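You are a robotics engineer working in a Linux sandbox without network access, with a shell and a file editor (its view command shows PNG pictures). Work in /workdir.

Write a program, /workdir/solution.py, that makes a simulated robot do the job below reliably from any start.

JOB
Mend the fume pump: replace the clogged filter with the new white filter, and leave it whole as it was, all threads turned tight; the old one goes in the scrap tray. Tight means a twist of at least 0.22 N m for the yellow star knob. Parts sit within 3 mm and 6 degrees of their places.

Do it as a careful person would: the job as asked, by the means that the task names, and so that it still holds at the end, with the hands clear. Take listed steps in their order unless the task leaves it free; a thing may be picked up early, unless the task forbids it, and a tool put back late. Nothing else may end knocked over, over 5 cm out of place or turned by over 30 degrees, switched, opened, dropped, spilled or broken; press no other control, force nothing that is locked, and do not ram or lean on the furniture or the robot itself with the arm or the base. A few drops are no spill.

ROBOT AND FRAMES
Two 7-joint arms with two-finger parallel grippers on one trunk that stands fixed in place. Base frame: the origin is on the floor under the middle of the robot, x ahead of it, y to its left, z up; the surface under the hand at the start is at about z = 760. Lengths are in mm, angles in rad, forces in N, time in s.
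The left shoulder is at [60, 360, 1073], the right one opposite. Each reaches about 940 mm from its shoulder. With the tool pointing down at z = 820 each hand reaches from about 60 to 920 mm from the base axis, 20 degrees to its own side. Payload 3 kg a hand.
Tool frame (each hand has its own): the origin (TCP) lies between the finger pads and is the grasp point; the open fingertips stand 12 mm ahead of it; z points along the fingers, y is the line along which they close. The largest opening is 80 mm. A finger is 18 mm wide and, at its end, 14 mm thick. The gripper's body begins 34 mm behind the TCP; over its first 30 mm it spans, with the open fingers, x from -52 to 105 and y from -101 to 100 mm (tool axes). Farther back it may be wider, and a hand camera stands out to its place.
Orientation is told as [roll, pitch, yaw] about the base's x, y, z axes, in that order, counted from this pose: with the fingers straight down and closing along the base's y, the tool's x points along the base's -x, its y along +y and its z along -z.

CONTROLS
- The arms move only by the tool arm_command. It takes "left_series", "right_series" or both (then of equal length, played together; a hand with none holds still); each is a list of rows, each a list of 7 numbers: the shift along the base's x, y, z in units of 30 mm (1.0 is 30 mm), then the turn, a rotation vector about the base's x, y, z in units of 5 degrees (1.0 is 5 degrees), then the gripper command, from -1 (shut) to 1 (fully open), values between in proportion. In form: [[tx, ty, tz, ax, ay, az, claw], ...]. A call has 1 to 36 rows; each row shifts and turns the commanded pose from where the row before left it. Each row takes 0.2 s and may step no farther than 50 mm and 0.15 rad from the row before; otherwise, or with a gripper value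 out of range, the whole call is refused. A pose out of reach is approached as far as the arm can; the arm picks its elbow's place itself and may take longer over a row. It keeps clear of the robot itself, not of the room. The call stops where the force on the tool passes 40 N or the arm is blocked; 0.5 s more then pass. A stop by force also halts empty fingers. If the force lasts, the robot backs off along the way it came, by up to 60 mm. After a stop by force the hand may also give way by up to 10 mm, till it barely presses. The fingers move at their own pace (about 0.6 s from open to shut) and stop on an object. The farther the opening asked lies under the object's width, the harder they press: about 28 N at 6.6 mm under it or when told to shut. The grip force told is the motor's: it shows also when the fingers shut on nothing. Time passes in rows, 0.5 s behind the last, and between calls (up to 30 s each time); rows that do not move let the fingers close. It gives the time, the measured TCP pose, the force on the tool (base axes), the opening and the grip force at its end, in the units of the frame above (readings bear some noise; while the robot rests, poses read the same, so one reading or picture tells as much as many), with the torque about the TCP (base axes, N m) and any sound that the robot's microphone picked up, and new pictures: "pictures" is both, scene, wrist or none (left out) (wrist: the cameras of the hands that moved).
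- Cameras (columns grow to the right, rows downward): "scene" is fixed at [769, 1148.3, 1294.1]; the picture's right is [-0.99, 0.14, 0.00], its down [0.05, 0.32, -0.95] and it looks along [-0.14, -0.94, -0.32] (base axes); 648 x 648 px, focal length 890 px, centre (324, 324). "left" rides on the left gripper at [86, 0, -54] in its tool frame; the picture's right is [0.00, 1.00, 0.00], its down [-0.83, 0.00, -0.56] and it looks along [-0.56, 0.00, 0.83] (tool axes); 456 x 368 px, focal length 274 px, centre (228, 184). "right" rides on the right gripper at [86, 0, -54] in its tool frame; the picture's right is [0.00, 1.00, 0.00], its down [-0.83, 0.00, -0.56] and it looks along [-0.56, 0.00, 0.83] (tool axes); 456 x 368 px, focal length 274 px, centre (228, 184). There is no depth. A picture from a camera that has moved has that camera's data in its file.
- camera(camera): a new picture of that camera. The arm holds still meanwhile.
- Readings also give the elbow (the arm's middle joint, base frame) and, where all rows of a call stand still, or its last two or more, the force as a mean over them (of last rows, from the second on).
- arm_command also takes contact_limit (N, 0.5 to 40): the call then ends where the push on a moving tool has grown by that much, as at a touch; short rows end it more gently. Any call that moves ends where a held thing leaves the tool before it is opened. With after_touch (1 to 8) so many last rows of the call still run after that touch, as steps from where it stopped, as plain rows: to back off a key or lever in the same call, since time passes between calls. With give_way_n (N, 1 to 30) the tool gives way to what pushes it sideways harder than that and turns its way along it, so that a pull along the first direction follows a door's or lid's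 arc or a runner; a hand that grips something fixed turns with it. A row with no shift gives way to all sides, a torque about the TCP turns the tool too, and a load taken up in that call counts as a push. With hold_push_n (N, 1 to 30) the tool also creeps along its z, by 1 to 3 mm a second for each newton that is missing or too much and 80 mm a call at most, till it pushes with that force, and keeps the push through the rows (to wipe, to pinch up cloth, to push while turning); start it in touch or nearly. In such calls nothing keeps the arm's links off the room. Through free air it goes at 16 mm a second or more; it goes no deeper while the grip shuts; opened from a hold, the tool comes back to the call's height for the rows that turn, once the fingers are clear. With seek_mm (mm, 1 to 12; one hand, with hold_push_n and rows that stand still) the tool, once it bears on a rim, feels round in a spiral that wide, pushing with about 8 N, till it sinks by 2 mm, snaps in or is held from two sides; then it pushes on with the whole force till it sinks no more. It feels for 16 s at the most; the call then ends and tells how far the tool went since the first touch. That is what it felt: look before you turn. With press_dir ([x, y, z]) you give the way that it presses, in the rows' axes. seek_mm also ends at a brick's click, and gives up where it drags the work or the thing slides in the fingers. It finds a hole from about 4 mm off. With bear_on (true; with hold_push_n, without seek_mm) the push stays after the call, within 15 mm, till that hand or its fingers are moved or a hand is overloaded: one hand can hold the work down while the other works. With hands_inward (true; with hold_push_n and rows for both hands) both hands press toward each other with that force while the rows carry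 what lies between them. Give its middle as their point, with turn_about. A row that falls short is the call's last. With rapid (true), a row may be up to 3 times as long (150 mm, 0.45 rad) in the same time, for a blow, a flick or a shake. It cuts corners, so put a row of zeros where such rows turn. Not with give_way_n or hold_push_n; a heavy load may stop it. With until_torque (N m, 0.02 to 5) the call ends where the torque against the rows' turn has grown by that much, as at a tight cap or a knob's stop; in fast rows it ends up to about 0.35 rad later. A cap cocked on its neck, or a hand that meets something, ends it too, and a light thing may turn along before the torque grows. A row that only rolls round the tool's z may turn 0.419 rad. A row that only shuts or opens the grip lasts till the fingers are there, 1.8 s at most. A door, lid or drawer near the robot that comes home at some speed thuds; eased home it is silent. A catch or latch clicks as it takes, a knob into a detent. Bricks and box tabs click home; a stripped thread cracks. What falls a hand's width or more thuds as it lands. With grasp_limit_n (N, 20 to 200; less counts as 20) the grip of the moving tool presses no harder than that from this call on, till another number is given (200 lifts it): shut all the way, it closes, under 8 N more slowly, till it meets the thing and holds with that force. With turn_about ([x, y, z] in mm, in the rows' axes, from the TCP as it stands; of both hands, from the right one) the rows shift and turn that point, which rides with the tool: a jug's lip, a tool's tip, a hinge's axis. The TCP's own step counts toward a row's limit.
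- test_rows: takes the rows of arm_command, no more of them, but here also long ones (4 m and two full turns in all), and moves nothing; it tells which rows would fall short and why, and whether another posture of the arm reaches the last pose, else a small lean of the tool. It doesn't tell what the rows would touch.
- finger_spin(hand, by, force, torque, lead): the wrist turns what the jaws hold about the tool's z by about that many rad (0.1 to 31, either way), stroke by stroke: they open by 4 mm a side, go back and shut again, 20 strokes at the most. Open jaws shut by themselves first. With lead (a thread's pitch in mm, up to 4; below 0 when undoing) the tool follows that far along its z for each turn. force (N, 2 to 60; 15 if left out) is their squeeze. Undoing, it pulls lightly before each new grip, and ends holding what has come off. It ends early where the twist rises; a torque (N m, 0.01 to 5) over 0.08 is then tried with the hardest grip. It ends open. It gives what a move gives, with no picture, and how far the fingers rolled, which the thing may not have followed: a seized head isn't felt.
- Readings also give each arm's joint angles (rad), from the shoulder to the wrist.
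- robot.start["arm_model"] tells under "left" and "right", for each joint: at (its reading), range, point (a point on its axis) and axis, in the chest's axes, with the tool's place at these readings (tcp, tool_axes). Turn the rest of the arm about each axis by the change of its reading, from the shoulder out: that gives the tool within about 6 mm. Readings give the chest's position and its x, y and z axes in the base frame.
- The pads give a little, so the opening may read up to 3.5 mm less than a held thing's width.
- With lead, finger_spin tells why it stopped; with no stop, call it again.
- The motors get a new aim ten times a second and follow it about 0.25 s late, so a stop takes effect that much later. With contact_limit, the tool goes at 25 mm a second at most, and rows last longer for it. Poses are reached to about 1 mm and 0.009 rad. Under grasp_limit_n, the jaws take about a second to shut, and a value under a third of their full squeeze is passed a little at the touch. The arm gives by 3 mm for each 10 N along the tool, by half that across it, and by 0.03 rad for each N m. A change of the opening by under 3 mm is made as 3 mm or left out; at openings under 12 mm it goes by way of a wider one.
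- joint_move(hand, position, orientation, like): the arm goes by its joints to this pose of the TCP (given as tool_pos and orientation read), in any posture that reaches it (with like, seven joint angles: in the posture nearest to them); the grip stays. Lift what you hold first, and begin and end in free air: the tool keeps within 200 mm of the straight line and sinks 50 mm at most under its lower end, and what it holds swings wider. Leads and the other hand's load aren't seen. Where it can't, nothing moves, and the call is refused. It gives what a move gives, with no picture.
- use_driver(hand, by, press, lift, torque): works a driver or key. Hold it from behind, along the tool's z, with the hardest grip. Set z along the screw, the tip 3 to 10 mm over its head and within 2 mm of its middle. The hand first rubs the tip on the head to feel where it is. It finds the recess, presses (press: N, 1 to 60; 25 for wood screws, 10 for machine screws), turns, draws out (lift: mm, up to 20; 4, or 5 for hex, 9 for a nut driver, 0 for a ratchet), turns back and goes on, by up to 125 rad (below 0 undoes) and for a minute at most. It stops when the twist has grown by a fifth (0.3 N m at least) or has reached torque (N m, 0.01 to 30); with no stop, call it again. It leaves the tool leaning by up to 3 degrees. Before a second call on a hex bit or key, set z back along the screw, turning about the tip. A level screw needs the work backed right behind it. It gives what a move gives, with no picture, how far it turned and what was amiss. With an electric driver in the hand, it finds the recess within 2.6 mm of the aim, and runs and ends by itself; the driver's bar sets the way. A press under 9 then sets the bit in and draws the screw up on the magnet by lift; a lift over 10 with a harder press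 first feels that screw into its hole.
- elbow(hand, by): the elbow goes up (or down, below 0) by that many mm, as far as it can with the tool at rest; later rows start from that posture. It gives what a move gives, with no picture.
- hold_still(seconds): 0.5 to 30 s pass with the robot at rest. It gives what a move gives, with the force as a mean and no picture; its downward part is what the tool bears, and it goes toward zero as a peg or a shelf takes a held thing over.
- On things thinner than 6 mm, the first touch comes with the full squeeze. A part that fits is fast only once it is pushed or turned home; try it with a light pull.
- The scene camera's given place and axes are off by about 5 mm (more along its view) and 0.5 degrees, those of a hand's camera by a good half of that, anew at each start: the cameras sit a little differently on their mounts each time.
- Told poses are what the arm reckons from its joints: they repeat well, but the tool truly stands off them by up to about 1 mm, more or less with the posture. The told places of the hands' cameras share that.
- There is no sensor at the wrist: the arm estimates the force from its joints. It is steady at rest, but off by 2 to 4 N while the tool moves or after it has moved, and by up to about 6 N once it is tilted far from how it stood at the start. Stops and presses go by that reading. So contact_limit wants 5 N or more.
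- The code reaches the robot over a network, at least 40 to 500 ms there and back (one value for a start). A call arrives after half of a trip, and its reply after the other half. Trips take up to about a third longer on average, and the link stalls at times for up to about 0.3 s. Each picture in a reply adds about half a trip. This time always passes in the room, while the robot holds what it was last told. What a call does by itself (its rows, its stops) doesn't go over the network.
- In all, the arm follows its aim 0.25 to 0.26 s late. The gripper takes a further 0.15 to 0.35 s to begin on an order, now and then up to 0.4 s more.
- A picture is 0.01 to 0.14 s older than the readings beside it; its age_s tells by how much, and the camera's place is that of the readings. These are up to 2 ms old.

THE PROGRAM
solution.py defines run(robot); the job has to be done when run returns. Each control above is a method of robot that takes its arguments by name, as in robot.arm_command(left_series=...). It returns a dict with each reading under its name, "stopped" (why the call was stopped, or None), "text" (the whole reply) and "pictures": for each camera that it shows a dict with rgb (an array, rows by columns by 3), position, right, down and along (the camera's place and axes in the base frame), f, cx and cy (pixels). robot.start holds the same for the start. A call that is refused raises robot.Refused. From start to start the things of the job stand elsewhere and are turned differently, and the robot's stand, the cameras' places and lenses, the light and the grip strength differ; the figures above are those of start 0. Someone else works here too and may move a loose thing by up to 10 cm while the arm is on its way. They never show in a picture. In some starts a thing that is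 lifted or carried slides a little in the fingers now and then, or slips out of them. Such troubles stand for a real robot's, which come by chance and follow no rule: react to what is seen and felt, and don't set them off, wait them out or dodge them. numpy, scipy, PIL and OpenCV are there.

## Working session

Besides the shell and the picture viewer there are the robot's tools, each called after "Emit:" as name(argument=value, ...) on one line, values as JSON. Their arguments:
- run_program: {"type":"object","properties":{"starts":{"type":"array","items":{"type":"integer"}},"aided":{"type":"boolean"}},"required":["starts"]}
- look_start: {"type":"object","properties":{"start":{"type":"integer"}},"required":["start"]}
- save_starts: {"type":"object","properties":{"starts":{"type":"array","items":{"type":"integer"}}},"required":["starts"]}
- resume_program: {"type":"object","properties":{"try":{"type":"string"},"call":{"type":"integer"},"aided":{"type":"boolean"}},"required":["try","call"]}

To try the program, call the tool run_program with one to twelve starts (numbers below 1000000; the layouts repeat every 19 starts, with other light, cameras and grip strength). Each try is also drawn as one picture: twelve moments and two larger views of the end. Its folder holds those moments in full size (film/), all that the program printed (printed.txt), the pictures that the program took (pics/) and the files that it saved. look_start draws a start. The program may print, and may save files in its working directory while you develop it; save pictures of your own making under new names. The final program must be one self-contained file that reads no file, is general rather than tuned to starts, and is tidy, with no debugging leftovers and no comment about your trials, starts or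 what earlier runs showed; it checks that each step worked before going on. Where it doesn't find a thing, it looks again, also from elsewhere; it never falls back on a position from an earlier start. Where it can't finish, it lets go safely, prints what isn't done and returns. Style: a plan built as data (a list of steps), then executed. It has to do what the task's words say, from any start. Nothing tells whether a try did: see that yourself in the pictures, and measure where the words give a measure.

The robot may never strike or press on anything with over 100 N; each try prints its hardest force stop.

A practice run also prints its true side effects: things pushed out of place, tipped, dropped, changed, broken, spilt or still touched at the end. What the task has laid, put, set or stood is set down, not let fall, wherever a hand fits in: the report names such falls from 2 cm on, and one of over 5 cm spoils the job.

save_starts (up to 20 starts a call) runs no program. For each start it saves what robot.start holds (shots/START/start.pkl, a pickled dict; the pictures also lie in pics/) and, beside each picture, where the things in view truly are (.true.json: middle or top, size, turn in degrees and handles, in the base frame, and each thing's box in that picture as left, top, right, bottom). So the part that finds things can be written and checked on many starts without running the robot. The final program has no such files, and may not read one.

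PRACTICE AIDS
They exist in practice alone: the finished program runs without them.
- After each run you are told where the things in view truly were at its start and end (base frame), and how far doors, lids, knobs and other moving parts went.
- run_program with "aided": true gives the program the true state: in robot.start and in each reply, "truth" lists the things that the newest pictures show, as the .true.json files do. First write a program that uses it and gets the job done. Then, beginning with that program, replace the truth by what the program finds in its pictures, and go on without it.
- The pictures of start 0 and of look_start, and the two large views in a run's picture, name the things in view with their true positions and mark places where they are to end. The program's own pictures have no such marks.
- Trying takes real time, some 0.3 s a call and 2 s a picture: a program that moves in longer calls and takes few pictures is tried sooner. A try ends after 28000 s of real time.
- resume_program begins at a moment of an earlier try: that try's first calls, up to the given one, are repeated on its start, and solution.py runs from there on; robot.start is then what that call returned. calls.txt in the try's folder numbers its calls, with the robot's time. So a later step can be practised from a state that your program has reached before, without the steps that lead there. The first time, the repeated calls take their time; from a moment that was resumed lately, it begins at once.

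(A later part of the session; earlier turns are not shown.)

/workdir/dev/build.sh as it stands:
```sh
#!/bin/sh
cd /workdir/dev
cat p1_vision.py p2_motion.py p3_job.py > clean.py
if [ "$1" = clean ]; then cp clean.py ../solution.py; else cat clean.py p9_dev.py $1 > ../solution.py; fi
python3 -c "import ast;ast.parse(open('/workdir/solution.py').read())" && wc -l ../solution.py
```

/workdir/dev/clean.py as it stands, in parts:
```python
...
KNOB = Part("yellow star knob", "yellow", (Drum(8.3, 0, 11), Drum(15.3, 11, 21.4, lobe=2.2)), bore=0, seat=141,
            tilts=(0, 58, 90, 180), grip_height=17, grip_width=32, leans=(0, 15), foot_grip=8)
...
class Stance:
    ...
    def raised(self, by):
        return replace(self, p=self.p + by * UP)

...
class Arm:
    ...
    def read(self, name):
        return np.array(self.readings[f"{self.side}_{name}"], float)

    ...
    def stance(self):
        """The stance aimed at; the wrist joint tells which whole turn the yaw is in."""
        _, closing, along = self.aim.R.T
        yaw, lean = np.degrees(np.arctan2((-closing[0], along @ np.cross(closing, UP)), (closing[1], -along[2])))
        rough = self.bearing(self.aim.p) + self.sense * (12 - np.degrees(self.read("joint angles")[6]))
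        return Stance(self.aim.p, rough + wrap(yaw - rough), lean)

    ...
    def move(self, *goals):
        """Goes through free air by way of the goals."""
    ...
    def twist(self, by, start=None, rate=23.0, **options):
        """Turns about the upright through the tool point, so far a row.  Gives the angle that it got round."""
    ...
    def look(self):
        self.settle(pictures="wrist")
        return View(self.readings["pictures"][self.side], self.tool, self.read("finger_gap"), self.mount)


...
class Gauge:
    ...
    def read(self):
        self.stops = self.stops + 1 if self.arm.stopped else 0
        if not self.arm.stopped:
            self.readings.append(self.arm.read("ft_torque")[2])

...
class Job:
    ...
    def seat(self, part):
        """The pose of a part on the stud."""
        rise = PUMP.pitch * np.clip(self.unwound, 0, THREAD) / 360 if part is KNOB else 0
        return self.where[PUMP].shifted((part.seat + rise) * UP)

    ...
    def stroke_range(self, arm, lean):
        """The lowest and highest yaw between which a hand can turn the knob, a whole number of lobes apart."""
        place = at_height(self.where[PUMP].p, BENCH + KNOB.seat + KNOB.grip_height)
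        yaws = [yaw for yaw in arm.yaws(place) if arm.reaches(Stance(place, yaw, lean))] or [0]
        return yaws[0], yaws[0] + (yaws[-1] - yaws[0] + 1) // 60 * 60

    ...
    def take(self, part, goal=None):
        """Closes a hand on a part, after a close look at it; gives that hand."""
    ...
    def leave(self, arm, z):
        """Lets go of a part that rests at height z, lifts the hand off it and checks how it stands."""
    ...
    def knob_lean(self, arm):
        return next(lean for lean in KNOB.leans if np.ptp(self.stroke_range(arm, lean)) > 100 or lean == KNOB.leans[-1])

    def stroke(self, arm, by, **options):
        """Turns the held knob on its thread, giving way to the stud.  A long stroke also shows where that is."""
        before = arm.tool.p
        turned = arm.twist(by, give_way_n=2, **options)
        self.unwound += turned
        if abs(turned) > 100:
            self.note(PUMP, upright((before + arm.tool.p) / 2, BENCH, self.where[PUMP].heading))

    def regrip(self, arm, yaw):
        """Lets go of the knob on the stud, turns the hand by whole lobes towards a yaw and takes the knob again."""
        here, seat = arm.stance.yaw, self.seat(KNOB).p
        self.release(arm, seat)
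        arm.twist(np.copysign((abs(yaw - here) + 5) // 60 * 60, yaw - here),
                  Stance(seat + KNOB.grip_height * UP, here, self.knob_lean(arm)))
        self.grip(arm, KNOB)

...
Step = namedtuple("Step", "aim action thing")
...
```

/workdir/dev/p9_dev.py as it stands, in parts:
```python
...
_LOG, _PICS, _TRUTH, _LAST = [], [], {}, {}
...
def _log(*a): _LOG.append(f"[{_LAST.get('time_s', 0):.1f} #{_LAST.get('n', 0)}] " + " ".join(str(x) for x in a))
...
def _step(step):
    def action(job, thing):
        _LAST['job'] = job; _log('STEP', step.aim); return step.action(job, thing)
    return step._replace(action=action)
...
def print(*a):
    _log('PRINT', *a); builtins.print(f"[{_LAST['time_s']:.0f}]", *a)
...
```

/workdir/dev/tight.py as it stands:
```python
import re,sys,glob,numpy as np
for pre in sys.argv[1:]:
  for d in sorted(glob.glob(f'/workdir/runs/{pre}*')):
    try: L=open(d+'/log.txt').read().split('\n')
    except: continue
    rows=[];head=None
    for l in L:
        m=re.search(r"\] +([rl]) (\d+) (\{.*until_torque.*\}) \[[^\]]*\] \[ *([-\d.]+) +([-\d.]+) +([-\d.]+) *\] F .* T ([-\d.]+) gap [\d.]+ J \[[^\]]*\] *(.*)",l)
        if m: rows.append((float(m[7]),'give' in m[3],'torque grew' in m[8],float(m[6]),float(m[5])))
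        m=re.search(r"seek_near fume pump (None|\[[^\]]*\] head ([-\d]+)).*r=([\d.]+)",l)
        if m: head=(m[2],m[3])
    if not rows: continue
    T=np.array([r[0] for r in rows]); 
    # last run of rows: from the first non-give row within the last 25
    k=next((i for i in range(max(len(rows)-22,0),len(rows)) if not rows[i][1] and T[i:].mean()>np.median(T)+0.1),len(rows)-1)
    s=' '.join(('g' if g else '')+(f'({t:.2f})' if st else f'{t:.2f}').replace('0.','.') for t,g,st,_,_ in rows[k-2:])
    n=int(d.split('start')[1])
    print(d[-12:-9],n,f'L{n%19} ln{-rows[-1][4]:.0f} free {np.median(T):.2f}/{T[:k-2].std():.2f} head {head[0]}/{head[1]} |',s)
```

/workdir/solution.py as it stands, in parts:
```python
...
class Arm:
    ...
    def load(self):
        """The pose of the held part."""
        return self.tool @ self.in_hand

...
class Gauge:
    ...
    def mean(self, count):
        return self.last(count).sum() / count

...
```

```bash
cd /workdir; sed -n '/STEP probe/,$p' runs/032_start380/log.txt | grep -v "pic " | cut -c1-170 | tail -22; python3 dev/tight.py 030 029 | cut -c1-200
```

```text
[610.0 #12]    r 11  [735.4, 19.5, 962.8] [ 0.   0.1 -0.8] F [0.7, -1.5, 1.5] T 0.05 gap 51.8 J [ 0.4  0.9  0.2 -0.2] e[ 0.5  0.6 -0.2]  
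[610.9 #13] seek_near fume pump [735.2  19.2 835.5] head -0 tilt 0.0 r=0.75 (0.0s) TRUE [735.0, 56.0, 836.0] yaw -91.0 tilt 0
[610.9 #13] seek_near yellow star knob [734.8  19.  911.7] head 32 tilt 0.0 r=0.78 (0.4s) TRUE [735.0, 19.0, 912.0] yaw 32.0 tilt 0
[613.5 #14]    r 6  [735.5, 19.1, 948.2] [  0.   -0.3 -28. ] F [-0.4, -0.2, 1.0] T 0.08 gap 51.8 J [ 0.4  0.9  0.2 -0.1] e[0.5 0.  0.2]  
[615.8 #15]    r 8 {'contact_limit': 8} [735.4, 19.4, 917.2] [  0.   -0.3 -27.9] F [1.0, -0.4, -0.6] T 0.08 gap 51.8 J [ 0.4  0.9  0.2 -0.1]   
[617.7 #16]    r 1  [735.4, 18.5, 917.4] [  0.    0.  -27.9] F [-4.3, -2.8, 1.7] T -0.17 gap 31.1 J [ 0.4  0.9  0.2 -0.1] e[ 0.1 -0.7 -0.2]  
[620.0 #18]    r 2  [735.5, 18.2, 917.3] [  0.    0.1 -28.8] F [-0.6, 0.9, 1.1] T 0.31 gap 31.1 J [ 0.4  0.9  0.2 -0.1] e[ 0.1 -0.5 -0.2]  
[622.3 #20]    r 2  [735.2, 18.0, 917.5] [ -0.2   0.1 -30.2] F [-5.0, -5.5, 3.1] T 0.39 gap 31.1 J [ 0.4  0.9  0.1 -0.1] e[-0.2 -0.2  0.2]  
[624.6 #22]    r 2  [735.0, 18.0, 917.5] [ -0.1   0.1 -31.5] F [-5.8, -6.0, 2.9] T 0.29 gap 31.1 J [ 0.4  0.9  0.1 -0.1] e[-0.3 -0.1  0. ]  
[626.9 #24]    r 2  [734.8, 18.0, 917.5] [ -0.1  -0.1 -33. ] F [-5.0, -3.8, 1.4] T 0.28 gap 31.1 J [ 0.4  0.9  0.1 -0.1] e[-0.2  0.   0. ]  
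[629.1 #26]    r 2  [734.7, 18.0, 917.5] [  0.   -0.1 -34.5] F [0.6, -1.3, 0.7] T 0.44 gap 31.1 J [ 0.4  0.9  0.1 -0.1] e[-0.2  0.   0. ]  
[631.4 #28]    r 2  [734.4, 18.0, 917.3] [  0.1  -0.1 -36. ] F [-3.0, -3.6, 0.7] T 0.44 gap 31.1 J [ 0.4  0.9  0.1 -0.1] e[-0.3  0.  -0.2]  
[633.7 #30]    r 2  [734.0, 18.2, 917.3] [ -0.1  -0.1 -37.5] F [-2.9, -4.1, 1.2] T 0.31 gap 31.1 J [ 0.4  0.9  0.1 -0.1] e[-0.5  0.2 -0. ]  
[636.0 #32]    r 2  [734.0, 18.4, 917.3] [ -0.1   0.  -38.9] F [-3.2, -3.6, 1.5] T 0.42 gap 31.1 J [ 0.4  0.9  0.1 -0.1] e[-0.1  0.3 -0. ]  
[638.2 #34]    r 2  [733.6, 18.4, 917.4] [ -0.1  -0.1 -40.1] F [-2.0, -3.3, 1.6] T 0.51 gap 31.1 J [ 0.4  0.9  0.1 -0.1] e[-0.4  0.1  0.1]  
[640.5 #36]    r 2  [733.6, 18.4, 917.4] [  0.1   0.  -41.4] F [-1.6, -2.8, 1.0] T 0.54 gap 31.1 J [ 0.4  0.9  0.1 -0.1] e[-0.1  0.   0. ]  
[643.5 #38]    r 1  [733.6, 18.5, 917.4] [  0.1   0.  -41.8] F [0.5, 0.3, 1.5] T -0.16 gap 48.1 J [ 0.4  0.9  0.1 -0.1] e[-0.   0.1  0. ]  
[644.6 #39]    r 2  [735.4, 18.6, 962.5] [  0.1   0.  -42.9] F [0.0, 0.2, -1.5] T 0.04 gap 48.1 J [ 0.4  0.9  0.1 -0.1] e[1.8 0.2 0.1]  
[645.6 #40] seek_near fume pump [733.6  19.  835.5] head -3 tilt 0.0 r=0.80 (0.0s) TRUE [735.0, 56.0, 836.0] yaw -93.0 tilt 0
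[645.6 #40] seek_near yellow star knob [733.1  19.2 911.7] head 19 tilt 0.0 r=0.79 (0.3s) TRUE [733.0, 19.0, 912.0] yaw 19.0 tilt 0
[649.9 #41]    r 15  [430.3, -479.1, 1089.7] [ 0.4 -0.2 -0.3] F [2.4, -1.4, 0.9] T -0.02 gap 48.1 J [-0.1 -0.5 -0.2 -0.1] e[ 0.3  0.9 -0.3]  
[649.9 #41] PRINT The pump is mended.
030 358 L16 ln-0 free 0.12/0.08 head -2/0.76 | g.19 g.25 .19 g.12 g.17 g.18 g.16 g(.14) .21 g.11 g.26 .19 g.51 .55 (-.29) .60 .54
030 362 L1 ln0 free 0.10/0.09 head -1/0.66 | g-.06 g(.14) .20 g-.02 g(-.07) -.09 g.16 g.19 g(.15) .21 g.15 g.41 .46 .71 .77
030 363 L2 ln-0 free -0.08/0.05 head -0/0.75 | g-.16 g(-.08) -.10 g.04 g.59 .68
030 364 L3 ln-0 free -0.01/0.08 head -4/0.75 | g.10 g(.02) .32 (-.22) .38 .11 .30 .67 .55
030 365 L4 ln-0 free 0.05/0.10 head -2/0.68 | g-.12 g.24 .09 -.06 g.03 g.14 g.07 g.05 g(.03) (-.02) .19 .17 .17 g.66 .54
030 366 L5 ln-0 free -0.12/0.16 head -0/0.77 | (-.40) (-.64) .43
030 367 L6 ln-0 free -0.03/0.09 head -1/0.70 | g-.09 g.35 .53 .47 (.21) .40
030 368 L7 ln-0 free 0.12/0.06 head -1/0.70 | g.18 g.53 .52 .53 .60
030 369 L8 ln0 free -0.05/0.07 head -2/0.78 | g-.12 g(-.03) (-.01) .05 g-.05 g-.01 g-.11 g-.10 g-.03 g-.05 g-.20 g-.11 g-.03 g.06 g.07 g-.06 g(.13) .32 .21 .31 .27 .60 .67
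030 371 L10 ln-0 free -0.03/0.08 head -2/0.72 | g.10 g.24 .04 (.06) .28 .12 (-.32) .31 .48 (-.13) .30 .58
030 372 L11 ln-0 free 0.05/0.06 head -1/0.71 | g.05 g(.18) .05 g.06 g-.01 g.07 g.03 g.27 .21 .39 .31 .60 .57
030 373 L12 ln-0 free 0.08/0.08 head -3/0.76 | g.03 g(.12) .23 .12 .18 .12 g-.08 g.13 g.25 .12 .04 g.18 .25 .29 (-.25) .31 .24 .20 .37 .51 .51 (.16) (.08) .74
029 353 L11 ln-0 free 0.02/0.06 head -2/0.73 | g.02 g.25 .09 .24 (-.25) .25 .40 .48 .37 (-.30) .43
029 354 L12 ln-0 free 0.01/0.07 head -1/0.73 | g.14 g(-.01) .23 .42 .44 .31 .51
029 355 L13 ln-0 free -0.01/0.07 head -1/0.73 | g.11 g.15 .35 .41 .37 .58
029 356 L14 ln-0 free 0.05/0.07 head -4/0.74 | g-.05 g.41 .32 .19 .23 .04 (-.04) -.07 (.13) (-.01) .47 .51 .73
029 357 L15 ln0 free -0.01/0.06 head -1/0.69 | g-.07 g.22 -.02 g.15 .12 .06 g.20 (.08) .05 g.12 g.39 .74
029 359 L17 ln0 free -0.02/0.08 head -1/0.75 | g.00 g.14 .07 g(-.25) .37 .59 .55
029 360 L18 ln-0 free 0.01/0.06 head -2/0.62 | g-.07 g(-.02) .00 g.02 g.04 g-.12 g-.05 g-.01 g-.02 g-.08 g.05 g.09 g.10 g.12 g.15 .23 .24 .25 .43 .45 .36 .27 .53
029 361 L0 ln-0 free 0.01/0.05 head -0/0.75 | g-.08 g(.03) -.09 g.01 g-.03 g.01 g.01 g-.03 g-.02 g(.10) -.07 g-.08 g.17 .03 g.17 .14 .14 g.52 .52 .57
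029 731 L9 ln15 free 0.09/0.06 head -5/0.70 | g.17 g.27 .25 .25 .19 .23 .16 g(-.22) .59 .67
029 750 L9 ln15 free 0.01/0.09 head -2/0.21 | g-.09 g(-.16) -.01 g-.08 g.04 g.03 g.02 g.17 g.38 .29 .69 (.26) (-.04) .75
029 769 L9 ln15 free 0.02/0.05 head -7/0.72 | g-.21 g(-.03) .08 g.01 g.00 g.36 .01 .18 .41 .50 (-.36) .75
```

```bash
cd /workdir/dev; cat > probe.py <<'E'

def _probe(job, knob):
    arm = job.take(knob, job.seat(knob))
    low, high = job.stroke_range(arm, 0)
    def truth():
        arm.look()
        k, p = _TRUTH.get(KNOB.name, {}), _TRUTH.get('fume pump', {})
        return k.get('yaw'), p.get('yaw'), k.get('centre')
    def sweep(step, n):
        builtins.print('from', round(arm.stance.yaw), truth())
        T = []
        for i in range(n):
            arm.twist(step); T.append(arm.read('ft_torque')[2])
            if i % 5 == 4:
                builtins.print('  ', ' '.join(f'{t:.2f}' for t in T[-5:]), '|', round(arm.stance.yaw), truth(), f"{arm.read('ft_torque')[2]:.2f}")
    job.regrip(arm, low + 90)
    sweep(3, 20)
    sweep(-3, 20)
    sweep(3, 20)
    job.regrip(arm, high)
    sweep(-3, 35)
    job.leave(arm, job.seat(knob).p[2])
PLAN = [PLAN[0], _step(Step('probe', _probe, KNOB))]
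E
./build.sh probe.py
```

```text
1575 ../solution.py
```

Emit:
resume_program(try="031_start380", call=260, aided=true)

```text
start 380: the program ran to its end; ended at 775 s after 144 calls; force stops 0; side effects: none; picture: runs/034_start380/film.png
truly, at the start (base frame, mm): white filter middle [681.0, -156.0, 782.0], turned 121.0 degrees; clamp disc middle [735.0, 20.0, 877.0], turned -90.0 degrees; clear cover middle [735.0, 20.0, 861.0], turned -90.0 degrees; yellow star knob middle [735.0, 20.0, 912.0], turned -90.0 degrees; clogged filter middle [735.0, 20.0, 848.0], turned -90.0 degrees; scrap tray top [765.0, 265.0, 762.0], turned -90.0 degrees
truly, at the end (base frame, mm): white filter middle [735.0, 19.0, 848.0], turned 116.0 degrees; clamp disc middle [736.0, 20.0, 877.0], turned -79.0 degrees; clear cover middle [735.0, 19.0, 860.0], turned -107.0 degrees; yellow star knob middle [735.0, 19.0, 912.0], turned -10.0 degrees; clogged filter middle [763.0, 264.0, 784.0], turned -71.0 degrees; scrap tray top [765.0, 265.0, 762.0], turned -90.0 degrees
truly, parts that move: cell tester button slides from 0 (shut) to 7 (open) mm: -0 at the start, -0 to -0 on the way, -0 at the end
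from 33 (32.0, -91.0, [735.0, 19.0, 912.0])
   -0.41 -0.04 -0.05 -0.33 -0.05 | 47 (47.0, -89.0, [735.0, 19.0, 912.0]) 0.02
   -0.31 -0.05 -0.33 -0.15 -0.11 | 63 (62.0, -89.0, [735.0, 19.0, 912.0]) 0.00
   -0.03 0.03 -0.02 -0.02 0.06 | 78 (77.0, -89.0, [735.0, 19.0, 912.0]) 0.10
   0.01 -0.01 0.03 0.13 0.16 | 93 (92.0, -89.0, [735.0, 19.0, 912.0]) 0.19
from 93 (92.0, -89.0, [735.0, 19.0, 912.0])
   0.34 0.20 0.18 0.13 0.21 | 78 (78.0, -89.0, [735.0, 19.0, 912.0]) 0.14
   0.27 0.09 0.25 0.20 0.14 | 63 (63.0, -89.0, [735.0, 19.0, 912.0]) 0.15
   0.17 0.20 0.07 0.07 0.16 | 48 (48.0, -89.0, [734.0, 19.0, 912.0]) -0.35
   -0.17 -0.23 0.30 0.10 0.33 | 33 (33.0, -92.0, [735.0, 19.0, 912.0]) 0.31
from 33 (33.0, -92.0, [735.0, 19.0, 912.0])
   -0.03 -0.27 -0.16 0.14 -0.18 | 47 (47.0, -90.0, [735.0, 19.0, 912.0]) 0.07
   0.01 -0.01 0.00 -0.03 -0.06 | 63 (63.0, -90.0, [735.0, 19.0, 912.0]) -0.01
   -0.02 0.00 -0.04 -0.06 -0.07 | 78 (77.0, -90.0, [735.0, 19.0, 912.0]) -0.03
   0.04 0.05 0.02 0.03 0.03 | 93 (92.0, -90.0, [735.0, 19.0, 912.0]) 0.06
from 153 (92.0, -90.0, [735.0, 19.0, 912.0])
   0.03 0.03 0.08 0.10 0.11 | 138 (78.0, -90.0, [735.0, 19.0, 912.0]) 0.04
   0.07 0.14 0.12 0.18 0.15 | 123 (62.0, -90.0, [735.0, 19.0, 912.0]) 0.05
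   0.20 0.21 0.29 0.20 0.16 | 108 (48.0, -90.0, [735.0, 19.0, 912.0]) 0.14
   0.18 0.36 0.26 0.07 0.10 | 94 (34.0, -90.0, [735.0, 19.0, 912.0]) -0.03
   0.16 0.52 0.52 0.38 0.33 | 79 (20.0, -92.0, [734.0, 19.0, 912.0]) 0.42
   0.60 0.48 0.27 0.08 0.07 | 64 (5.0, -98.0, [735.0, 19.0, 912.0]) 0.30
   0.48 0.65 0.38 0.25 0.75 | 49 (-10.0, -106.0, [735.0, 19.0, 912.0]) 0.35
[775] The pump is mended.
```

```bash
cd /workdir/dev; cat > probe.py <<'E'

def _probe(job, knob):
    import json
    arm = job.take(knob, job.seat(knob))
    low, high = job.stroke_range(arm, job.knob_lean(arm))
    k0 = int(np.asarray(arm.robot.start['pictures']['scene']['rgb'], int).sum()) % 2
    R = []
    def rec(tag, pic=False):
        t = arm.read('ft_torque')[2]; row = dict(tag=tag, yaw=float(arm.stance.yaw), tool=float(np.degrees(arm.read('orientation')[2])), T=float(t), F=arm.read('force').tolist(), stop=arm.stopped, side=arm.side)
        if pic:
            arm.look()
            row.update(k=_TRUTH.get(KNOB.name, {}).get('yaw'), p=_TRUTH.get('fume pump', {}).get('yaw'), T2=float(arm.read('ft_torque')[2]))
        R.append(row)
    def loosen(by):
        job.regrip(arm, low); rec('idle'); R[-1]['T'] = float(arm.idle[-1])
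        job.stroke(arm, by); rec('loose', True)
    try:
        rec('start', True)
        loosen(100); job.regrip(arm, high - 60 * k0); rec('regrip')
        for i in range(34):
            arm.twist(-4); rec('rigid', i % 4 == 1 and i > 12)
        loosen(124); job.regrip(arm, high - 60 * (1 - k0)); rec('regrip')
        for i in range(34):
            job.stroke(arm, -4); rec('give', i % 4 == 1 and i > 12)
        loosen(124); job.regrip(arm, (low + high) / 2); rec('regrip')
        arm.held = None
        r = arm.robot.r.finger_spin(hand=arm.side, by=4.0, force=30, torque=0.35, lead=1.0)
        _log('SPIN', r['text']); builtins.print(r['text'].split('chest axes')[1].split(']]')[1].strip()[:300])
        arm.readings = r; arm.aim = arm.tool; arm.opening = 50
        rec('spin', True)
    finally:
        json.dump(R, open('probe.json', 'w'))
    arm.move(arm.stance.raised(45))
PLAN = [PLAN[0], _step(Step('probe', _probe, KNOB))]
TRIES = 1
E
./build.sh probe.py; grep -rn "finger_spin" e*.py old 2>/dev/null | head -5 | cut -c1-200
```

```text
1587 ../solution.py
e1.py:20:        r = b.take(robot.finger_spin(hand=h, by=-3.0, force=20, lead=-1.25))
e2.py:8:        r = b.take(robot.finger_spin(hand=h, by=-25.0, force=15, lead=-1.0))
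e5.py:34:    b.take(robot.finger_spin(hand=h, by=4.0, force=20, lead=1.0, torque=0.35)); S('spin'); T()
e6.py:49:            b.take(robot.finger_spin(hand=h, by=-9.0, force=20, lead=-1.0)); S('spin'); T()
```

Emit:
run_program(starts=[228,229,230,231,232,236,237,238,239,242,243,244], aided=true)

```text
start 228: the program ran to its end; ended at 186 s after 125 calls; force stops 0; side effects: none; picture: runs/035_start228/film.png
truly, at the start (base frame, mm): white filter middle [681.0, -156.0, 782.0], turned 121.0 degrees; clamp disc middle [735.0, 20.0, 877.0], turned -90.0 degrees; clear cover middle [735.0, 20.0, 861.0], turned -90.0 degrees; yellow star knob middle [735.0, 20.0, 912.0], turned -90.0 degrees; clogged filter middle [735.0, 20.0, 848.0], turned -90.0 degrees; scrap tray top [765.0, 265.0, 762.0], turned -90.0 degrees; scrap tray middle [765.0, 265.0, 770.0], turned -90.0 degrees; fume pump middle [735.0, 57.0, 836.0], turned -90.0 degrees; cross screwdriver middle [875.0, 260.0, 772.0], turned -87.0 degrees; parts scale tare button middle [884.0, 405.0, 779.0], slid to -0.0 (shut 0.0, open 2.0)
truly, at the end (base frame, mm): white filter middle [681.0, -156.0, 782.0], turned 121.0 degrees; clamp disc middle [736.0, 19.0, 877.0], turned -93.0 degrees; clear cover middle [736.0, 19.0, 860.0], turned -96.0 degrees; yellow star knob middle [735.0, 19.0, 912.0], turned -127.0 degrees; clogged filter middle [735.0, 18.0, 848.0], turned -91.0 degrees; scrap tray top [765.0, 265.0, 762.0], turned -90.0 degrees
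truly, parts that move: parts scale tare button slides from 0 (shut) to 2 (open) mm: -0 at the start, -0 to -0 on the way, -0 at the end; cell tester button slides from 0 (shut) to 7 (open) mm: -0 at the start, -0 to -0 on the way, -0 at the end
fingers rolled: 1.553
strokes: 3
stopped: the twist at the wrist rose to the torque asked for
[186] The pump is mended.

start 229: the program ran to its end; ended at 196 s after 125 calls; force stops 0; side effects: none; picture: runs/035_start229/film.png
truly, at the start (base frame, mm): white filter middle [564.0, -106.0, 782.0], turned 4.0 degrees; clamp disc middle [635.0, 20.0, 877.0], turned -90.0 degrees; clear cover middle [635.0, 20.0, 861.0], turned -90.0 degrees; yellow star knob middle [635.0, 20.0, 912.0], turned -90.0 degrees; clogged filter middle [635.0, 20.0, 848.0], turned -90.0 degrees; scrap tray top [665.0, 265.0, 762.0], turned -90.0 degrees; magnifying glass middle [980.0, -60.0, 1129.0], turned -90.0 degrees; scrap tray middle [665.0, 265.0, 770.0], turned -90.0 degrees; fume pump middle [635.0, 57.0, 836.0], turned -90.0 degrees; hex key middle [765.0, -140.0, 762.0], turned -85.0 degrees; marker pen middle [765.0, -300.0, 769.0], turned -94.0 degrees; cross screwdriver middle [775.0, 260.0, 772.0], turned -87.0 degrees; safety goggles middle [1060.0, -280.0, 1157.0], turned -90.0 degrees
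truly, at the end (base frame, mm): white filter middle [564.0, -106.0, 782.0], turned 4.0 degrees; clamp disc middle [636.0, 19.0, 877.0], turned -92.0 degrees; clear cover middle [636.0, 19.0, 860.0], turned -95.0 degrees; yellow star knob middle [635.0, 19.0, 912.0], turned -136.0 degrees; clogged filter middle [636.0, 19.0, 848.0], turned -91.0 degrees; scrap tray top [665.0, 265.0, 762.0], turned -90.0 degrees
truly, parts that move: cell tester button slides from 0 (shut) to 7 (open) mm: -0 at the start, -0 to -0 on the way, -0 at the end
fingers rolled: 2.007
strokes: 3
stopped: the twist at the wrist rose to the torque asked for
[196] The pump is mended.

start 230: the program ran to its end; ended at 205 s after 125 calls; force stops 0; side effects: none; picture: runs/035_start230/film.png
truly, at the start (base frame, mm): white filter middle [783.0, -186.0, 782.0], turned -103.0 degrees; clamp disc middle [735.0, -30.0, 877.0], turned -90.0 degrees; clear cover middle [735.0, -30.0, 861.0], turned -90.0 degrees; yellow star knob middle [735.0, -30.0, 912.0], turned -90.0 degrees; clogged filter middle [735.0, -30.0, 848.0], turned -90.0 degrees; scrap tray top [765.0, 215.0, 762.0], turned -90.0 degrees; fume pump middle [735.0, 7.0, 836.0], turned -90.0 degrees
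truly, at the end (base frame, mm): white filter middle [783.0, -186.0, 782.0], turned -103.0 degrees; clamp disc middle [736.0, -30.0, 877.0], turned -94.0 degrees; clear cover middle [736.0, -30.0, 860.0], turned -97.0 degrees; yellow star knob middle [736.0, -30.0, 912.0], turned -137.0 degrees; clogged filter middle [736.0, -30.0, 848.0], turned -93.0 degrees; scrap tray top [765.0, 215.0, 762.0], turned -90.0 degrees
truly, parts that move: cell tester button slides from 0 (shut) to 7 (open) mm: -0 at the start, -0 to -0 on the way, -0 at the end
fingers rolled: 1.553
strokes: 3
stopped: the twist at the wrist rose to the torque asked for
[205] The pump is mended.

start 231: the program ran to its end; ended at 243 s after 129 calls; force stops 0; side effects: none; picture: runs/035_start231/film.png
truly, at the start (base frame, mm): white filter middle [489.0, -95.0, 782.0], turned 102.0 degrees; clamp disc middle [585.0, 20.0, 877.0], turned -90.0 degrees; clear cover middle [585.0, 20.0, 861.0], turned -90.0 degrees; yellow star knob middle [585.0, 20.0, 912.0], turned -90.0 degrees; clogged filter middle [585.0, 20.0, 848.0], turned -90.0 degrees; scrap tray top [615.0, 265.0, 762.0], turned -90.0 degrees; scrap tray middle [615.0, 265.0, 770.0], turned -90.0 degrees; fume pump middle [585.0, 57.0, 836.0], turned -90.0 degrees; cross screwdriver middle [725.0, 260.0, 772.0], turned -87.0 degrees; hex key middle [715.0, -140.0, 762.0], turned -85.0 degrees
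truly, at the end (base frame, mm): white filter middle [489.0, -95.0, 782.0], turned 102.0 degrees; clamp disc middle [585.0, 19.0, 877.0], turned -92.0 degrees; clear cover middle [586.0, 19.0, 860.0], turned -95.0 degrees; yellow star knob middle [585.0, 19.0, 912.0], turned -130.0 degrees; clogged filter middle [585.0, 19.0, 848.0], turned -91.0 degrees; scrap tray top [615.0, 265.0, 762.0], turned -90.0 degrees; scrap tray middle [615.0, 265.0, 770.0], turned -90.0 degrees; parts scale tare button middle [734.0, 405.0, 779.0], slid to -0.0 (shut 0.0, open 2.0); aa battery middle [736.0, -516.0, 767.0], turned -104.0 degrees
truly, parts that move: parts scale tare button slides from 0 (shut) to 2 (open) mm: -0 at the start, -0 to -0 on the way, -0 at the end; cell tester button slides from 0 (shut) to 7 (open) mm: -0 at the start, -0 to -0 on the way, -0 at the end
fingers rolled: 1.518
strokes: 3
stopped: the twist at the wrist rose to the torque asked for
[243] The pump is mended.

start 232: the program ran to its end; ended at 191 s after 125 calls; force stops 0; side effects: none; picture: runs/035_start232/film.png
truly, at the start (base frame, mm): white filter middle [657.0, -131.0, 782.0], turned 168.0 degrees; clamp disc middle [735.0, 20.0, 877.0], turned -90.0 degrees; clear cover middle [735.0, 20.0, 861.0], turned -90.0 degrees; yellow star knob middle [735.0, 20.0, 912.0], turned -90.0 degrees; clogged filter middle [735.0, 20.0, 848.0], turned -90.0 degrees; scrap tray top [765.0, 265.0, 762.0], turned -90.0 degrees
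truly, at the end (base frame, mm): white filter middle [657.0, -131.0, 782.0], turned 168.0 degrees; clamp disc middle [735.0, 19.0, 877.0], turned -95.0 degrees; clear cover middle [735.0, 19.0, 860.0], turned -98.0 degrees; yellow star knob middle [735.0, 20.0, 912.0], turned -137.0 degrees; clogged filter middle [735.0, 20.0, 848.0], turned -94.0 degrees; scrap tray top [765.0, 265.0, 762.0], turned -90.0 degrees
truly, parts that move: cell tester button slides from 0 (shut) to 7 (open) mm: -0 at the start, -0 to -0 on the way, -0 at the end
fingers rolled: 1.937
strokes: 3
stopped: the twist at the wrist rose to the torque asked for
[191] The pump is mended.

start 236: the program ran to its end; ended at 192 s after 125 calls; force stops 0; side effects: none; picture: runs/035_start236/film.png
truly, at the start (base frame, mm): white filter middle [733.0, -190.0, 782.0], turned 110.0 degrees; clamp disc middle [685.0, 20.0, 877.0], turned -90.0 degrees; clear cover middle [685.0, 20.0, 861.0], turned -90.0 degrees; yellow star knob middle [685.0, 20.0, 912.0], turned -90.0 degrees; clogged filter middle [685.0, 20.0, 848.0], turned -90.0 degrees; scrap tray top [715.0, 265.0, 762.0], turned -90.0 degrees; scrap tray middle [715.0, 265.0, 770.0], turned -90.0 degrees; fume pump middle [685.0, 57.0, 836.0], turned -90.0 degrees; cross screwdriver middle [825.0, 260.0, 772.0], turned -87.0 degrees; marker pen middle [815.0, -300.0, 769.0], turned -94.0 degrees; parts scale tare button middle [834.0, 405.0, 779.0], slid to -0.0 (shut 0.0, open 2.0); hex key middle [815.0, -140.0, 762.0], turned -85.0 degrees
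truly, at the end (base frame, mm): white filter middle [733.0, -190.0, 782.0], turned 110.0 degrees; clamp disc middle [685.0, 17.0, 877.0], turned -94.0 degrees; clear cover middle [685.0, 18.0, 860.0], turned -97.0 degrees; yellow star knob middle [685.0, 17.0, 912.0], turned -130.0 degrees; clogged filter middle [685.0, 17.0, 848.0], turned -93.0 degrees; scrap tray top [715.0, 265.0, 762.0], turned -90.0 degrees
truly, parts that move: parts scale tare button slides from 0 (shut) to 2 (open) mm: -0 at the start, -0 to -0 on the way, -0 at the end; cell tester button slides from 0 (shut) to 7 (open) mm: -0 at the start, -0 to -0 on the way, -0 at the end
fingers rolled: 1.553
strokes: 3
stopped: the twist at the wrist rose to the torque asked for
[192] The pump is mended.

start 237: the program ran to its end; ended at 214 s after 125 calls; force stops 0; side effects: none; picture: runs/035_start237/film.png
truly, at the start (base frame, mm): white filter middle [784.0, -102.0, 782.0], turned -153.0 degrees; clamp disc middle [785.0, 20.0, 877.0], turned -90.0 degrees; clear cover middle [785.0, 20.0, 861.0], turned -90.0 degrees; yellow star knob middle [785.0, 20.0, 912.0], turned -90.0 degrees; clogged filter middle [785.0, 20.0, 848.0], turned -90.0 degrees; scrap tray top [815.0, 265.0, 762.0], turned -90.0 degrees; fume pump middle [785.0, 57.0, 836.0], turned -90.0 degrees
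truly, at the end (base frame, mm): white filter middle [784.0, -102.0, 782.0], turned -153.0 degrees; clamp disc middle [784.0, 15.0, 877.0], turned -94.0 degrees; clear cover middle [784.0, 15.0, 860.0], turned -95.0 degrees; yellow star knob middle [784.0, 15.0, 912.0], turned -127.0 degrees; clogged filter middle [784.0, 15.0, 848.0], turned -93.0 degrees; scrap tray top [815.0, 265.0, 762.0], turned -90.0 degrees; fume pump middle [786.0, 52.0, 836.0], turned -93.0 degrees; nut middle [958.0, 72.0, 765.0], turned -30.0 degrees; bolt middle [978.0, 38.0, 768.0], turned 28.0 degrees; nut middle [952.0, 116.0, 765.0], turned -70.0 degrees; nut middle [947.0, 131.0, 765.0], turned -90.0 degrees; fixings tray middle [980.0, 80.0, 769.0], turned -90.0 degrees; hex key middle [915.0, -140.0, 762.0], turned -85.0 degrees; bolt middle [994.0, 95.0, 768.0], turned 13.0 degrees; bolt middle [1007.0, 62.0, 768.0], turned -62.0 degrees; bolt middle [1001.0, 122.0, 768.0], turned -16.0 degrees
truly, parts that move: cell tester button slides from 0 (shut) to 7 (open) mm: -0 at the start, -0 to -0 on the way, -0 at the end
fingers rolled: 0.017
strokes: 2
stopped: the twist at the wrist rose to the torque asked for
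[213] Trouble with the step 'probe': the right hand did not get through.
[214] Trouble with the step 'take the hands away': the right hand did not get through.
[214] Not done: probe; take the hands away.

start 238: the program ran to its end; ended at 183 s after 125 calls; force stops 0; side effects: none; picture: runs/035_start238/film.png
truly, at the start (base frame, mm): white filter middle [692.0, -257.0, 782.0], turned -141.0 degrees; clamp disc middle [785.0, -80.0, 877.0], turned -90.0 degrees; clear cover middle [785.0, -80.0, 861.0], turned -90.0 degrees; yellow star knob middle [785.0, -80.0, 912.0], turned -90.0 degrees; clogged filter middle [785.0, -80.0, 848.0], turned -90.0 degrees; scrap tray top [815.0, 165.0, 762.0], turned -90.0 degrees; scrap tray middle [815.0, 165.0, 770.0], turned -90.0 degrees
truly, at the end (base frame, mm): white filter middle [692.0, -257.0, 782.0], turned -141.0 degrees; clamp disc middle [786.0, -80.0, 877.0], turned -92.0 degrees; clear cover middle [786.0, -80.0, 860.0], turned -95.0 degrees; yellow star knob middle [785.0, -80.0, 912.0], turned -141.0 degrees; clogged filter middle [786.0, -80.0, 848.0], turned -91.0 degrees; scrap tray top [815.0, 165.0, 762.0], turned -90.0 degrees
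truly, parts that move: cell tester button slides from 0 (shut) to 7 (open) mm: -0 at the start, -0 to -0 on the way, -0 at the end
fingers rolled: 1.99
strokes: 3
stopped: the twist at the wrist rose to the torque asked for
[183] The pump is mended.

start 239: the program ran to its end; ended at 205 s after 125 calls; force stops 0; side effects: none; picture: runs/035_start239/film.png
truly, at the start (base frame, mm): white filter middle [641.0, -216.0, 782.0], turned -8.0 degrees; clamp disc middle [635.0, -80.0, 877.0], turned -90.0 degrees; clear cover middle [635.0, -80.0, 861.0], turned -90.0 degrees; yellow star knob middle [635.0, -80.0, 912.0], turned -90.0 degrees; clogged filter middle [635.0, -80.0, 848.0], turned -90.0 degrees; scrap tray top [665.0, 165.0, 762.0], turned -90.0 degrees; marker pen middle [765.0, -400.0, 769.0], turned -94.0 degrees; hex key middle [765.0, -240.0, 762.0], turned -85.0 degrees
truly, at the end (base frame, mm): white filter middle [641.0, -216.0, 782.0], turned -8.0 degrees; clamp disc middle [635.0, -80.0, 877.0], turned -92.0 degrees; clear cover middle [635.0, -80.0, 860.0], turned -95.0 degrees; yellow star knob middle [635.0, -80.0, 912.0], turned -129.0 degrees; clogged filter middle [635.0, -80.0, 848.0], turned -91.0 degrees; scrap tray top [665.0, 165.0, 762.0], turned -90.0 degrees
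truly, parts that move: cell tester button slides from 0 (shut) to 7 (open) mm: -0 at the start, -0 to -0 on the way, -0 at the end
fingers rolled: 1.536
strokes: 3
stopped: the twist at the wrist rose to the torque asked for
[205] The pump is mended.

start 242: the program ran to its end; ended at 223 s after 125 calls; force stops 0; side effects: none; picture: runs/035_start242/film.png
truly, at the start (base frame, mm): white filter middle [632.0, -142.0, 782.0], turned 171.0 degrees; clamp disc middle [685.0, -30.0, 877.0], turned -90.0 degrees; clear cover middle [685.0, -30.0, 861.0], turned -90.0 degrees; yellow star knob middle [685.0, -30.0, 912.0], turned -90.0 degrees; clogged filter middle [685.0, -30.0, 848.0], turned -90.0 degrees; scrap tray top [715.0, 215.0, 762.0], turned -90.0 degrees; scrap tray middle [715.0, 215.0, 770.0], turned -90.0 degrees; fume pump middle [685.0, 7.0, 836.0], turned -90.0 degrees
truly, at the end (base frame, mm): white filter middle [632.0, -142.0, 782.0], turned 171.0 degrees; clamp disc middle [685.0, -30.0, 877.0], turned -92.0 degrees; clear cover middle [685.0, -30.0, 860.0], turned -95.0 degrees; yellow star knob middle [685.0, -31.0, 912.0], turned -144.0 degrees; clogged filter middle [685.0, -31.0, 848.0], turned -91.0 degrees; scrap tray top [715.0, 215.0, 762.0], turned -90.0 degrees
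truly, parts that move: cell tester button slides from 0 (shut) to 7 (open) mm: -0 at the start, -0 to -0 on the way, -0 at the end
fingers rolled: 1.99
strokes: 3
stopped: the twist at the wrist rose to the torque asked for
[223] The pump is mended.

start 243: the program ran to its end; ended at 212 s after 125 calls; force stops 0; side effects: none; picture: runs/035_start243/film.png
truly, at the start (base frame, mm): white filter middle [694.0, -210.0, 782.0], turned 64.0 degrees; clamp disc middle [735.0, -80.0, 877.0], turned -90.0 degrees; clear cover middle [735.0, -80.0, 861.0], turned -90.0 degrees; yellow star knob middle [735.0, -80.0, 912.0], turned -90.0 degrees; clogged filter middle [735.0, -80.0, 848.0], turned -90.0 degrees; scrap tray top [765.0, 165.0, 762.0], turned -90.0 degrees; scrap tray middle [765.0, 165.0, 770.0], turned -90.0 degrees; fume pump middle [735.0, -43.0, 836.0], turned -90.0 degrees
truly, at the end (base frame, mm): white filter middle [694.0, -210.0, 782.0], turned 64.0 degrees; clamp disc middle [735.0, -81.0, 877.0], turned -92.0 degrees; clear cover middle [736.0, -81.0, 860.0], turned -95.0 degrees; yellow star knob middle [735.0, -81.0, 912.0], turned -131.0 degrees; clogged filter middle [736.0, -81.0, 848.0], turned -91.0 degrees; scrap tray top [765.0, 165.0, 762.0], turned -90.0 degrees
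truly, parts that move: cell tester button slides from 0 (shut) to 7 (open) mm: -0 at the start, -0 to -0 on the way, -0 at the end
fingers rolled: 1.553
strokes: 3
stopped: the twist at the wrist rose to the torque asked for
[212] The pump is mended.

start 244: the program ran to its end; ended at 200 s after 125 calls; force stops 0; side effects: none; picture: runs/035_start244/film.png
truly, at the start (base frame, mm): white filter middle [658.0, -195.0, 782.0], turned 65.0 degrees; clamp disc middle [635.0, -30.0, 877.0], turned -90.0 degrees; clear cover middle [635.0, -30.0, 861.0], turned -90.0 degrees; yellow star knob middle [635.0, -30.0, 912.0], turned -90.0 degrees; clogged filter middle [635.0, -30.0, 848.0], turned -90.0 degrees; scrap tray top [665.0, 215.0, 762.0], turned -90.0 degrees; fume pump middle [635.0, 7.0, 836.0], turned -90.0 degrees; scrap tray middle [665.0, 215.0, 770.0], turned -90.0 degrees; hex key middle [765.0, -190.0, 762.0], turned -85.0 degrees; parts scale tare button middle [784.0, 355.0, 779.0], slid to -0.0 (shut 0.0, open 2.0); cross screwdriver middle [775.0, 210.0, 772.0], turned -87.0 degrees; marker pen middle [765.0, -350.0, 769.0], turned -94.0 degrees
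truly, at the end (base frame, mm): white filter middle [658.0, -195.0, 782.0], turned 65.0 degrees; clamp disc middle [635.0, -30.0, 877.0], turned -93.0 degrees; clear cover middle [635.0, -30.0, 860.0], turned -96.0 degrees; yellow star knob middle [635.0, -30.0, 912.0], turned -130.0 degrees; clogged filter middle [635.0, -30.0, 848.0], turned -92.0 degrees; scrap tray top [665.0, 215.0, 762.0], turned -90.0 degrees
truly, parts that move: parts scale tare button slides from 0 (shut) to 2 (open) mm: -0 at the start, -0 to -0 on the way, -0 at the end; cell tester button slides from 0 (shut) to 7 (open) mm: -0 at the start, -0 to -0 on the way, -0 at the end
fingers rolled: 1.501
strokes: 3
stopped: the twist at the wrist rose to the torque asked for
[200] The pump is mended.
```

```bash
cd /workdir/dev; cp final_031.py ../solution.py; cat > curve.py <<'E'
import json,glob,numpy as np
import matplotlib; matplotlib.use('Agg')
E
python3 -c "import matplotlib" 2>&1 | tail -1
cat > curve.py <<'E'
import json,glob,numpy as np,sys
w=lambda a:(a+180)%360-180
D={}
for d in sorted(glob.glob('/workdir/runs/035*')):
    R=json.load(open(d+'/probe.json')); n=int(d[-3:])
    for tag in('rigid','give'):
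        rows=[r for r in R if r['tag']==tag]
        yaw=np.array([r['yaw'] for r in rows]); T=np.array([r['T'] for r in rows])
        pk=[(i,r) for i,r in enumerate(rows) if r.get('k') is not None and r.get('p') is not None]
        if not pk: continue
        idx=[i for i,_ in pk]; rel=np.array([-w(r['k']-r['p']) for _,r in pk]); pump=np.array([r['p'] for _,r in pk])
        off=np.interp(np.arange(len(rows)),idx,rel+yaw[idx]); th=off-yaw
        D[n,tag]=(th,T,yaw,rel,pump-pump[0],np.array([np.hypot(*r['F'][:2]) for r in rows]),np.array([r['T2'] for _,r in pk]))
if __name__=='__main__':
  np.set_printoptions(precision=2,suppress=True,linewidth=220)
  for tag in('rigid','give'):
    print(tag)
    TH=np.concatenate([v[0] for k,v in D.items() if k[1]==tag]); TT=np.concatenate([v[1]-np.median(v[1][v[0]<-55]) for k,v in D.items() if k[1]==tag]); F=np.concatenate([v[5] for k,v in D.items() if k[1]==tag])
    for a in range(-104,48,8):
        m=(TH>=a)&(TH<a+8)
        if m.sum(): print(f'{a+4:5d} n={m.sum():3d} mean {TT[m].mean():.2f} sd {TT[m].std():.2f} q {np.percentile(TT[m],[10,50,90])} F {F[m].mean():.1f}')
    for k,v in D.items():
        if k[1]==tag: print(k[0],'yaw at 0: %.0f'%np.interp(0,v[0],v[2]),'free %.2f'%np.median(v[1][v[0]<-55]),v[3],v[4])
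E
python3 curve.py
```

```text
ModuleNotFoundError: No module named 'matplotlib'
rigid
 -100 n=  5 mean -0.05 sd 0.10 q [-0.18 -0.01  0.04] F 1.5
  -92 n= 24 mean -0.01 sd 0.06 q [-0.07  0.    0.06] F 1.5
  -84 n= 23 mean 0.01 sd 0.08 q [-0.07  0.02  0.1 ] F 2.1
  -76 n= 24 mean -0.04 sd 0.08 q [-0.15 -0.02  0.03] F 1.9
  -68 n= 24 mean -0.01 sd 0.07 q [-0.13 -0.    0.07] F 2.0
  -60 n= 23 mean 0.01 sd 0.08 q [-0.07  0.01  0.1 ] F 2.4
  -52 n= 23 mean 0.02 sd 0.08 q [-0.08  0.02  0.12] F 2.4
  -44 n= 28 mean 0.03 sd 0.10 q [-0.08 -0.01  0.19] F 2.7
  -36 n= 24 mean 0.04 sd 0.09 q [-0.04  0.02  0.16] F 3.1
  -28 n= 24 mean 0.07 sd 0.08 q [-0.04  0.07  0.18] F 3.3
  -20 n= 25 mean 0.07 sd 0.06 q [0.   0.06 0.16] F 2.7
  -12 n= 23 mean 0.10 sd 0.10 q [-0.02  0.08  0.26] F 2.6
   -4 n= 24 mean 0.06 sd 0.09 q [-0.05  0.05  0.17] F 3.6
    4 n= 26 mean 0.08 sd 0.11 q [-0.05  0.07  0.21] F 3.7
   12 n= 22 mean 0.10 sd 0.08 q [0.03 0.1  0.22] F 4.1
   20 n= 29 mean 0.14 sd 0.09 q [0.04 0.14 0.26] F 4.4
   28 n= 22 mean 0.24 sd 0.12 q [0.12 0.21 0.35] F 4.3
   36 n= 15 mean 0.28 sd 0.12 q [0.14 0.3  0.4 ] F 4.1
228 yaw at 0: 90 free 0.31 [-44. -28. -12.   4.  20.  36.] [0. 0. 0. 0. 0. 0.]
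229 yaw at 0: 90 free -0.06 [-43. -27. -11.   5.  21.  37.] [0. 0. 0. 0. 0. 0.]
230 yaw at 0: 31 free -0.17 [-45. -29. -13.   3.  19.  35.] [0. 0. 0. 0. 0. 0.]
231 yaw at 0: 90 free -0.02 [-43. -26. -10.   6.  21.  37.] [0. 0. 0. 0. 0. 0.]
232 yaw at 0: 30 free 0.05 [-44. -28. -12.   4.  20.  36.] [0. 0. 0. 0. 0. 0.]
236 yaw at 0: 90 free 0.13 [-44. -28. -12.   4.  20.  35.] [ 0.  0.  0.  0.  0. -1.]
237 yaw at 0: -30 free -0.05 [-46. -30. -14.   2.  18.  20.] [0. 0. 0. 0. 0. 0.]
238 yaw at 0: 30 free 0.13 [-44. -28. -12.   4.  19.  35.] [0. 0. 0. 0. 0. 0.]
239 yaw at 0: 90 free -0.04 [-44. -28. -12.   4.  20.  36.] [0. 0. 0. 0. 0. 0.]
242 yaw at 0: 91 free 0.05 [-44. -28. -12.   4.  20.  36.] [0. 0. 0. 0. 0. 0.]
243 yaw at 0: 90 free 0.12 [-43. -27. -11.   5.  21.  37.] [0. 0. 0. 0. 0. 0.]
244 yaw at 0: 30 free 0.02 [-44. -28. -12.   4.  20.  35.] [0. 0. 0. 0. 0. 0.]
give
  -84 n= 20 mean -0.01 sd 0.05 q [-0.07 -0.01  0.04] F 1.9
  -76 n= 20 mean 0.02 sd 0.07 q [-0.05  0.    0.1 ] F 2.8
  -68 n= 24 mean -0.02 sd 0.05 q [-0.1  -0.02  0.04] F 1.5
  -60 n= 21 mean 0.01 sd 0.07 q [-0.03  0.01  0.07] F 1.6
  -52 n= 21 mean 0.06 sd 0.10 q [-0.06  0.05  0.15] F 2.0
  -44 n= 23 mean 0.06 sd 0.09 q [-0.05  0.05  0.16] F 1.6
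  -36 n= 20 mean 0.05 sd 0.10 q [-0.06  0.02  0.15] F 1.8
  -28 n= 25 mean 0.07 sd 0.09 q [-0.03  0.02  0.2 ] F 1.6
  -20 n= 18 mean 0.05 sd 0.07 q [-0.04  0.05  0.13] F 1.4
  -12 n= 24 mean 0.07 sd 0.09 q [-0.05  0.06  0.17] F 1.8
   -4 n= 20 mean 0.10 sd 0.07 q [0.01 0.1  0.19] F 1.6
    4 n= 25 mean 0.11 sd 0.08 q [0.03 0.12 0.19] F 1.3
   12 n= 20 mean 0.12 sd 0.08 q [0.02 0.11 0.21] F 1.5
   20 n= 59 mean nan sd nan q [nan nan nan] F 5.5
   28 n= 20 mean 0.25 sd 0.10 q [0.13 0.27 0.38] F 2.1
   36 n= 24 mean 0.29 sd 0.13 q [0.12 0.32 0.4 ] F 2.2
   44 n= 23 mean 0.32 sd 0.15 q [0.18 0.31 0.47] F 2.6
228 yaw at 0: 30 free 0.23 [-32. -16.  -0.  15.  31.  45.] [ 0.  0.  0.  0.  0. -1.]
229 yaw at 0: 30 free -0.01 [-32. -16.  -0.  16.  32.  46.] [ 0.  0.  0.  0.  0. -1.]
230 yaw at 0: 90 free -0.07 [-34. -18.  -2.  14.  30.  44.] [ 0.  0.  0.  0.  0. -2.]
231 yaw at 0: 30 free -0.11 [-30. -14.   2.  18.  34.  49.] [0. 0. 0. 0. 0. 0.]
232 yaw at 0: 90 free 0.07 [-33. -17.  -1.  15.  31.  44.] [ 0.  0.  0.  0.  0. -3.]
236 yaw at 0: 29 free 0.03 [-33. -17.  -1.  15.  31.  45.] [ 0.  0.  0.  0.  0. -1.]
237 yaw at 0: -50 free nan [21. 22. 22. 22. 22. 23.] [ 0.  0.  0. -1. -1. -1.]
238 yaw at 0: 89 free 0.06 [-33. -17.  -1.  15.  31.  46.] [0. 0. 0. 0. 0. 0.]
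239 yaw at 0: 30 free -0.07 [-32. -16.  -0.  16.  32.  47.] [0. 0. 0. 0. 0. 0.]
242 yaw at 0: 30 free 0.01 [-33. -17.  -1.  15.  31.  45.] [ 0.  0.  0.  0.  0. -1.]
243 yaw at 0: 30 free 0.10 [-31. -15.   1.  17.  33.  47.] [ 0.  0.  0.  0.  0. -1.]
244 yaw at 0: 91 free 0.07 [-33. -16.  -0.  16.  31.  46.] [ 0.  0.  0.  0.  0. -1.]
numpy/_core/fromnumeric.py:3860: RuntimeWarning: Mean of empty slice.
  return _methods._mean(a, axis=axis, dtype=dtype,
numpy/_core/_methods.py:144: RuntimeWarning: invalid value encountered in scalar divide
  ret = ret.dtype.type(ret / rcount)
```

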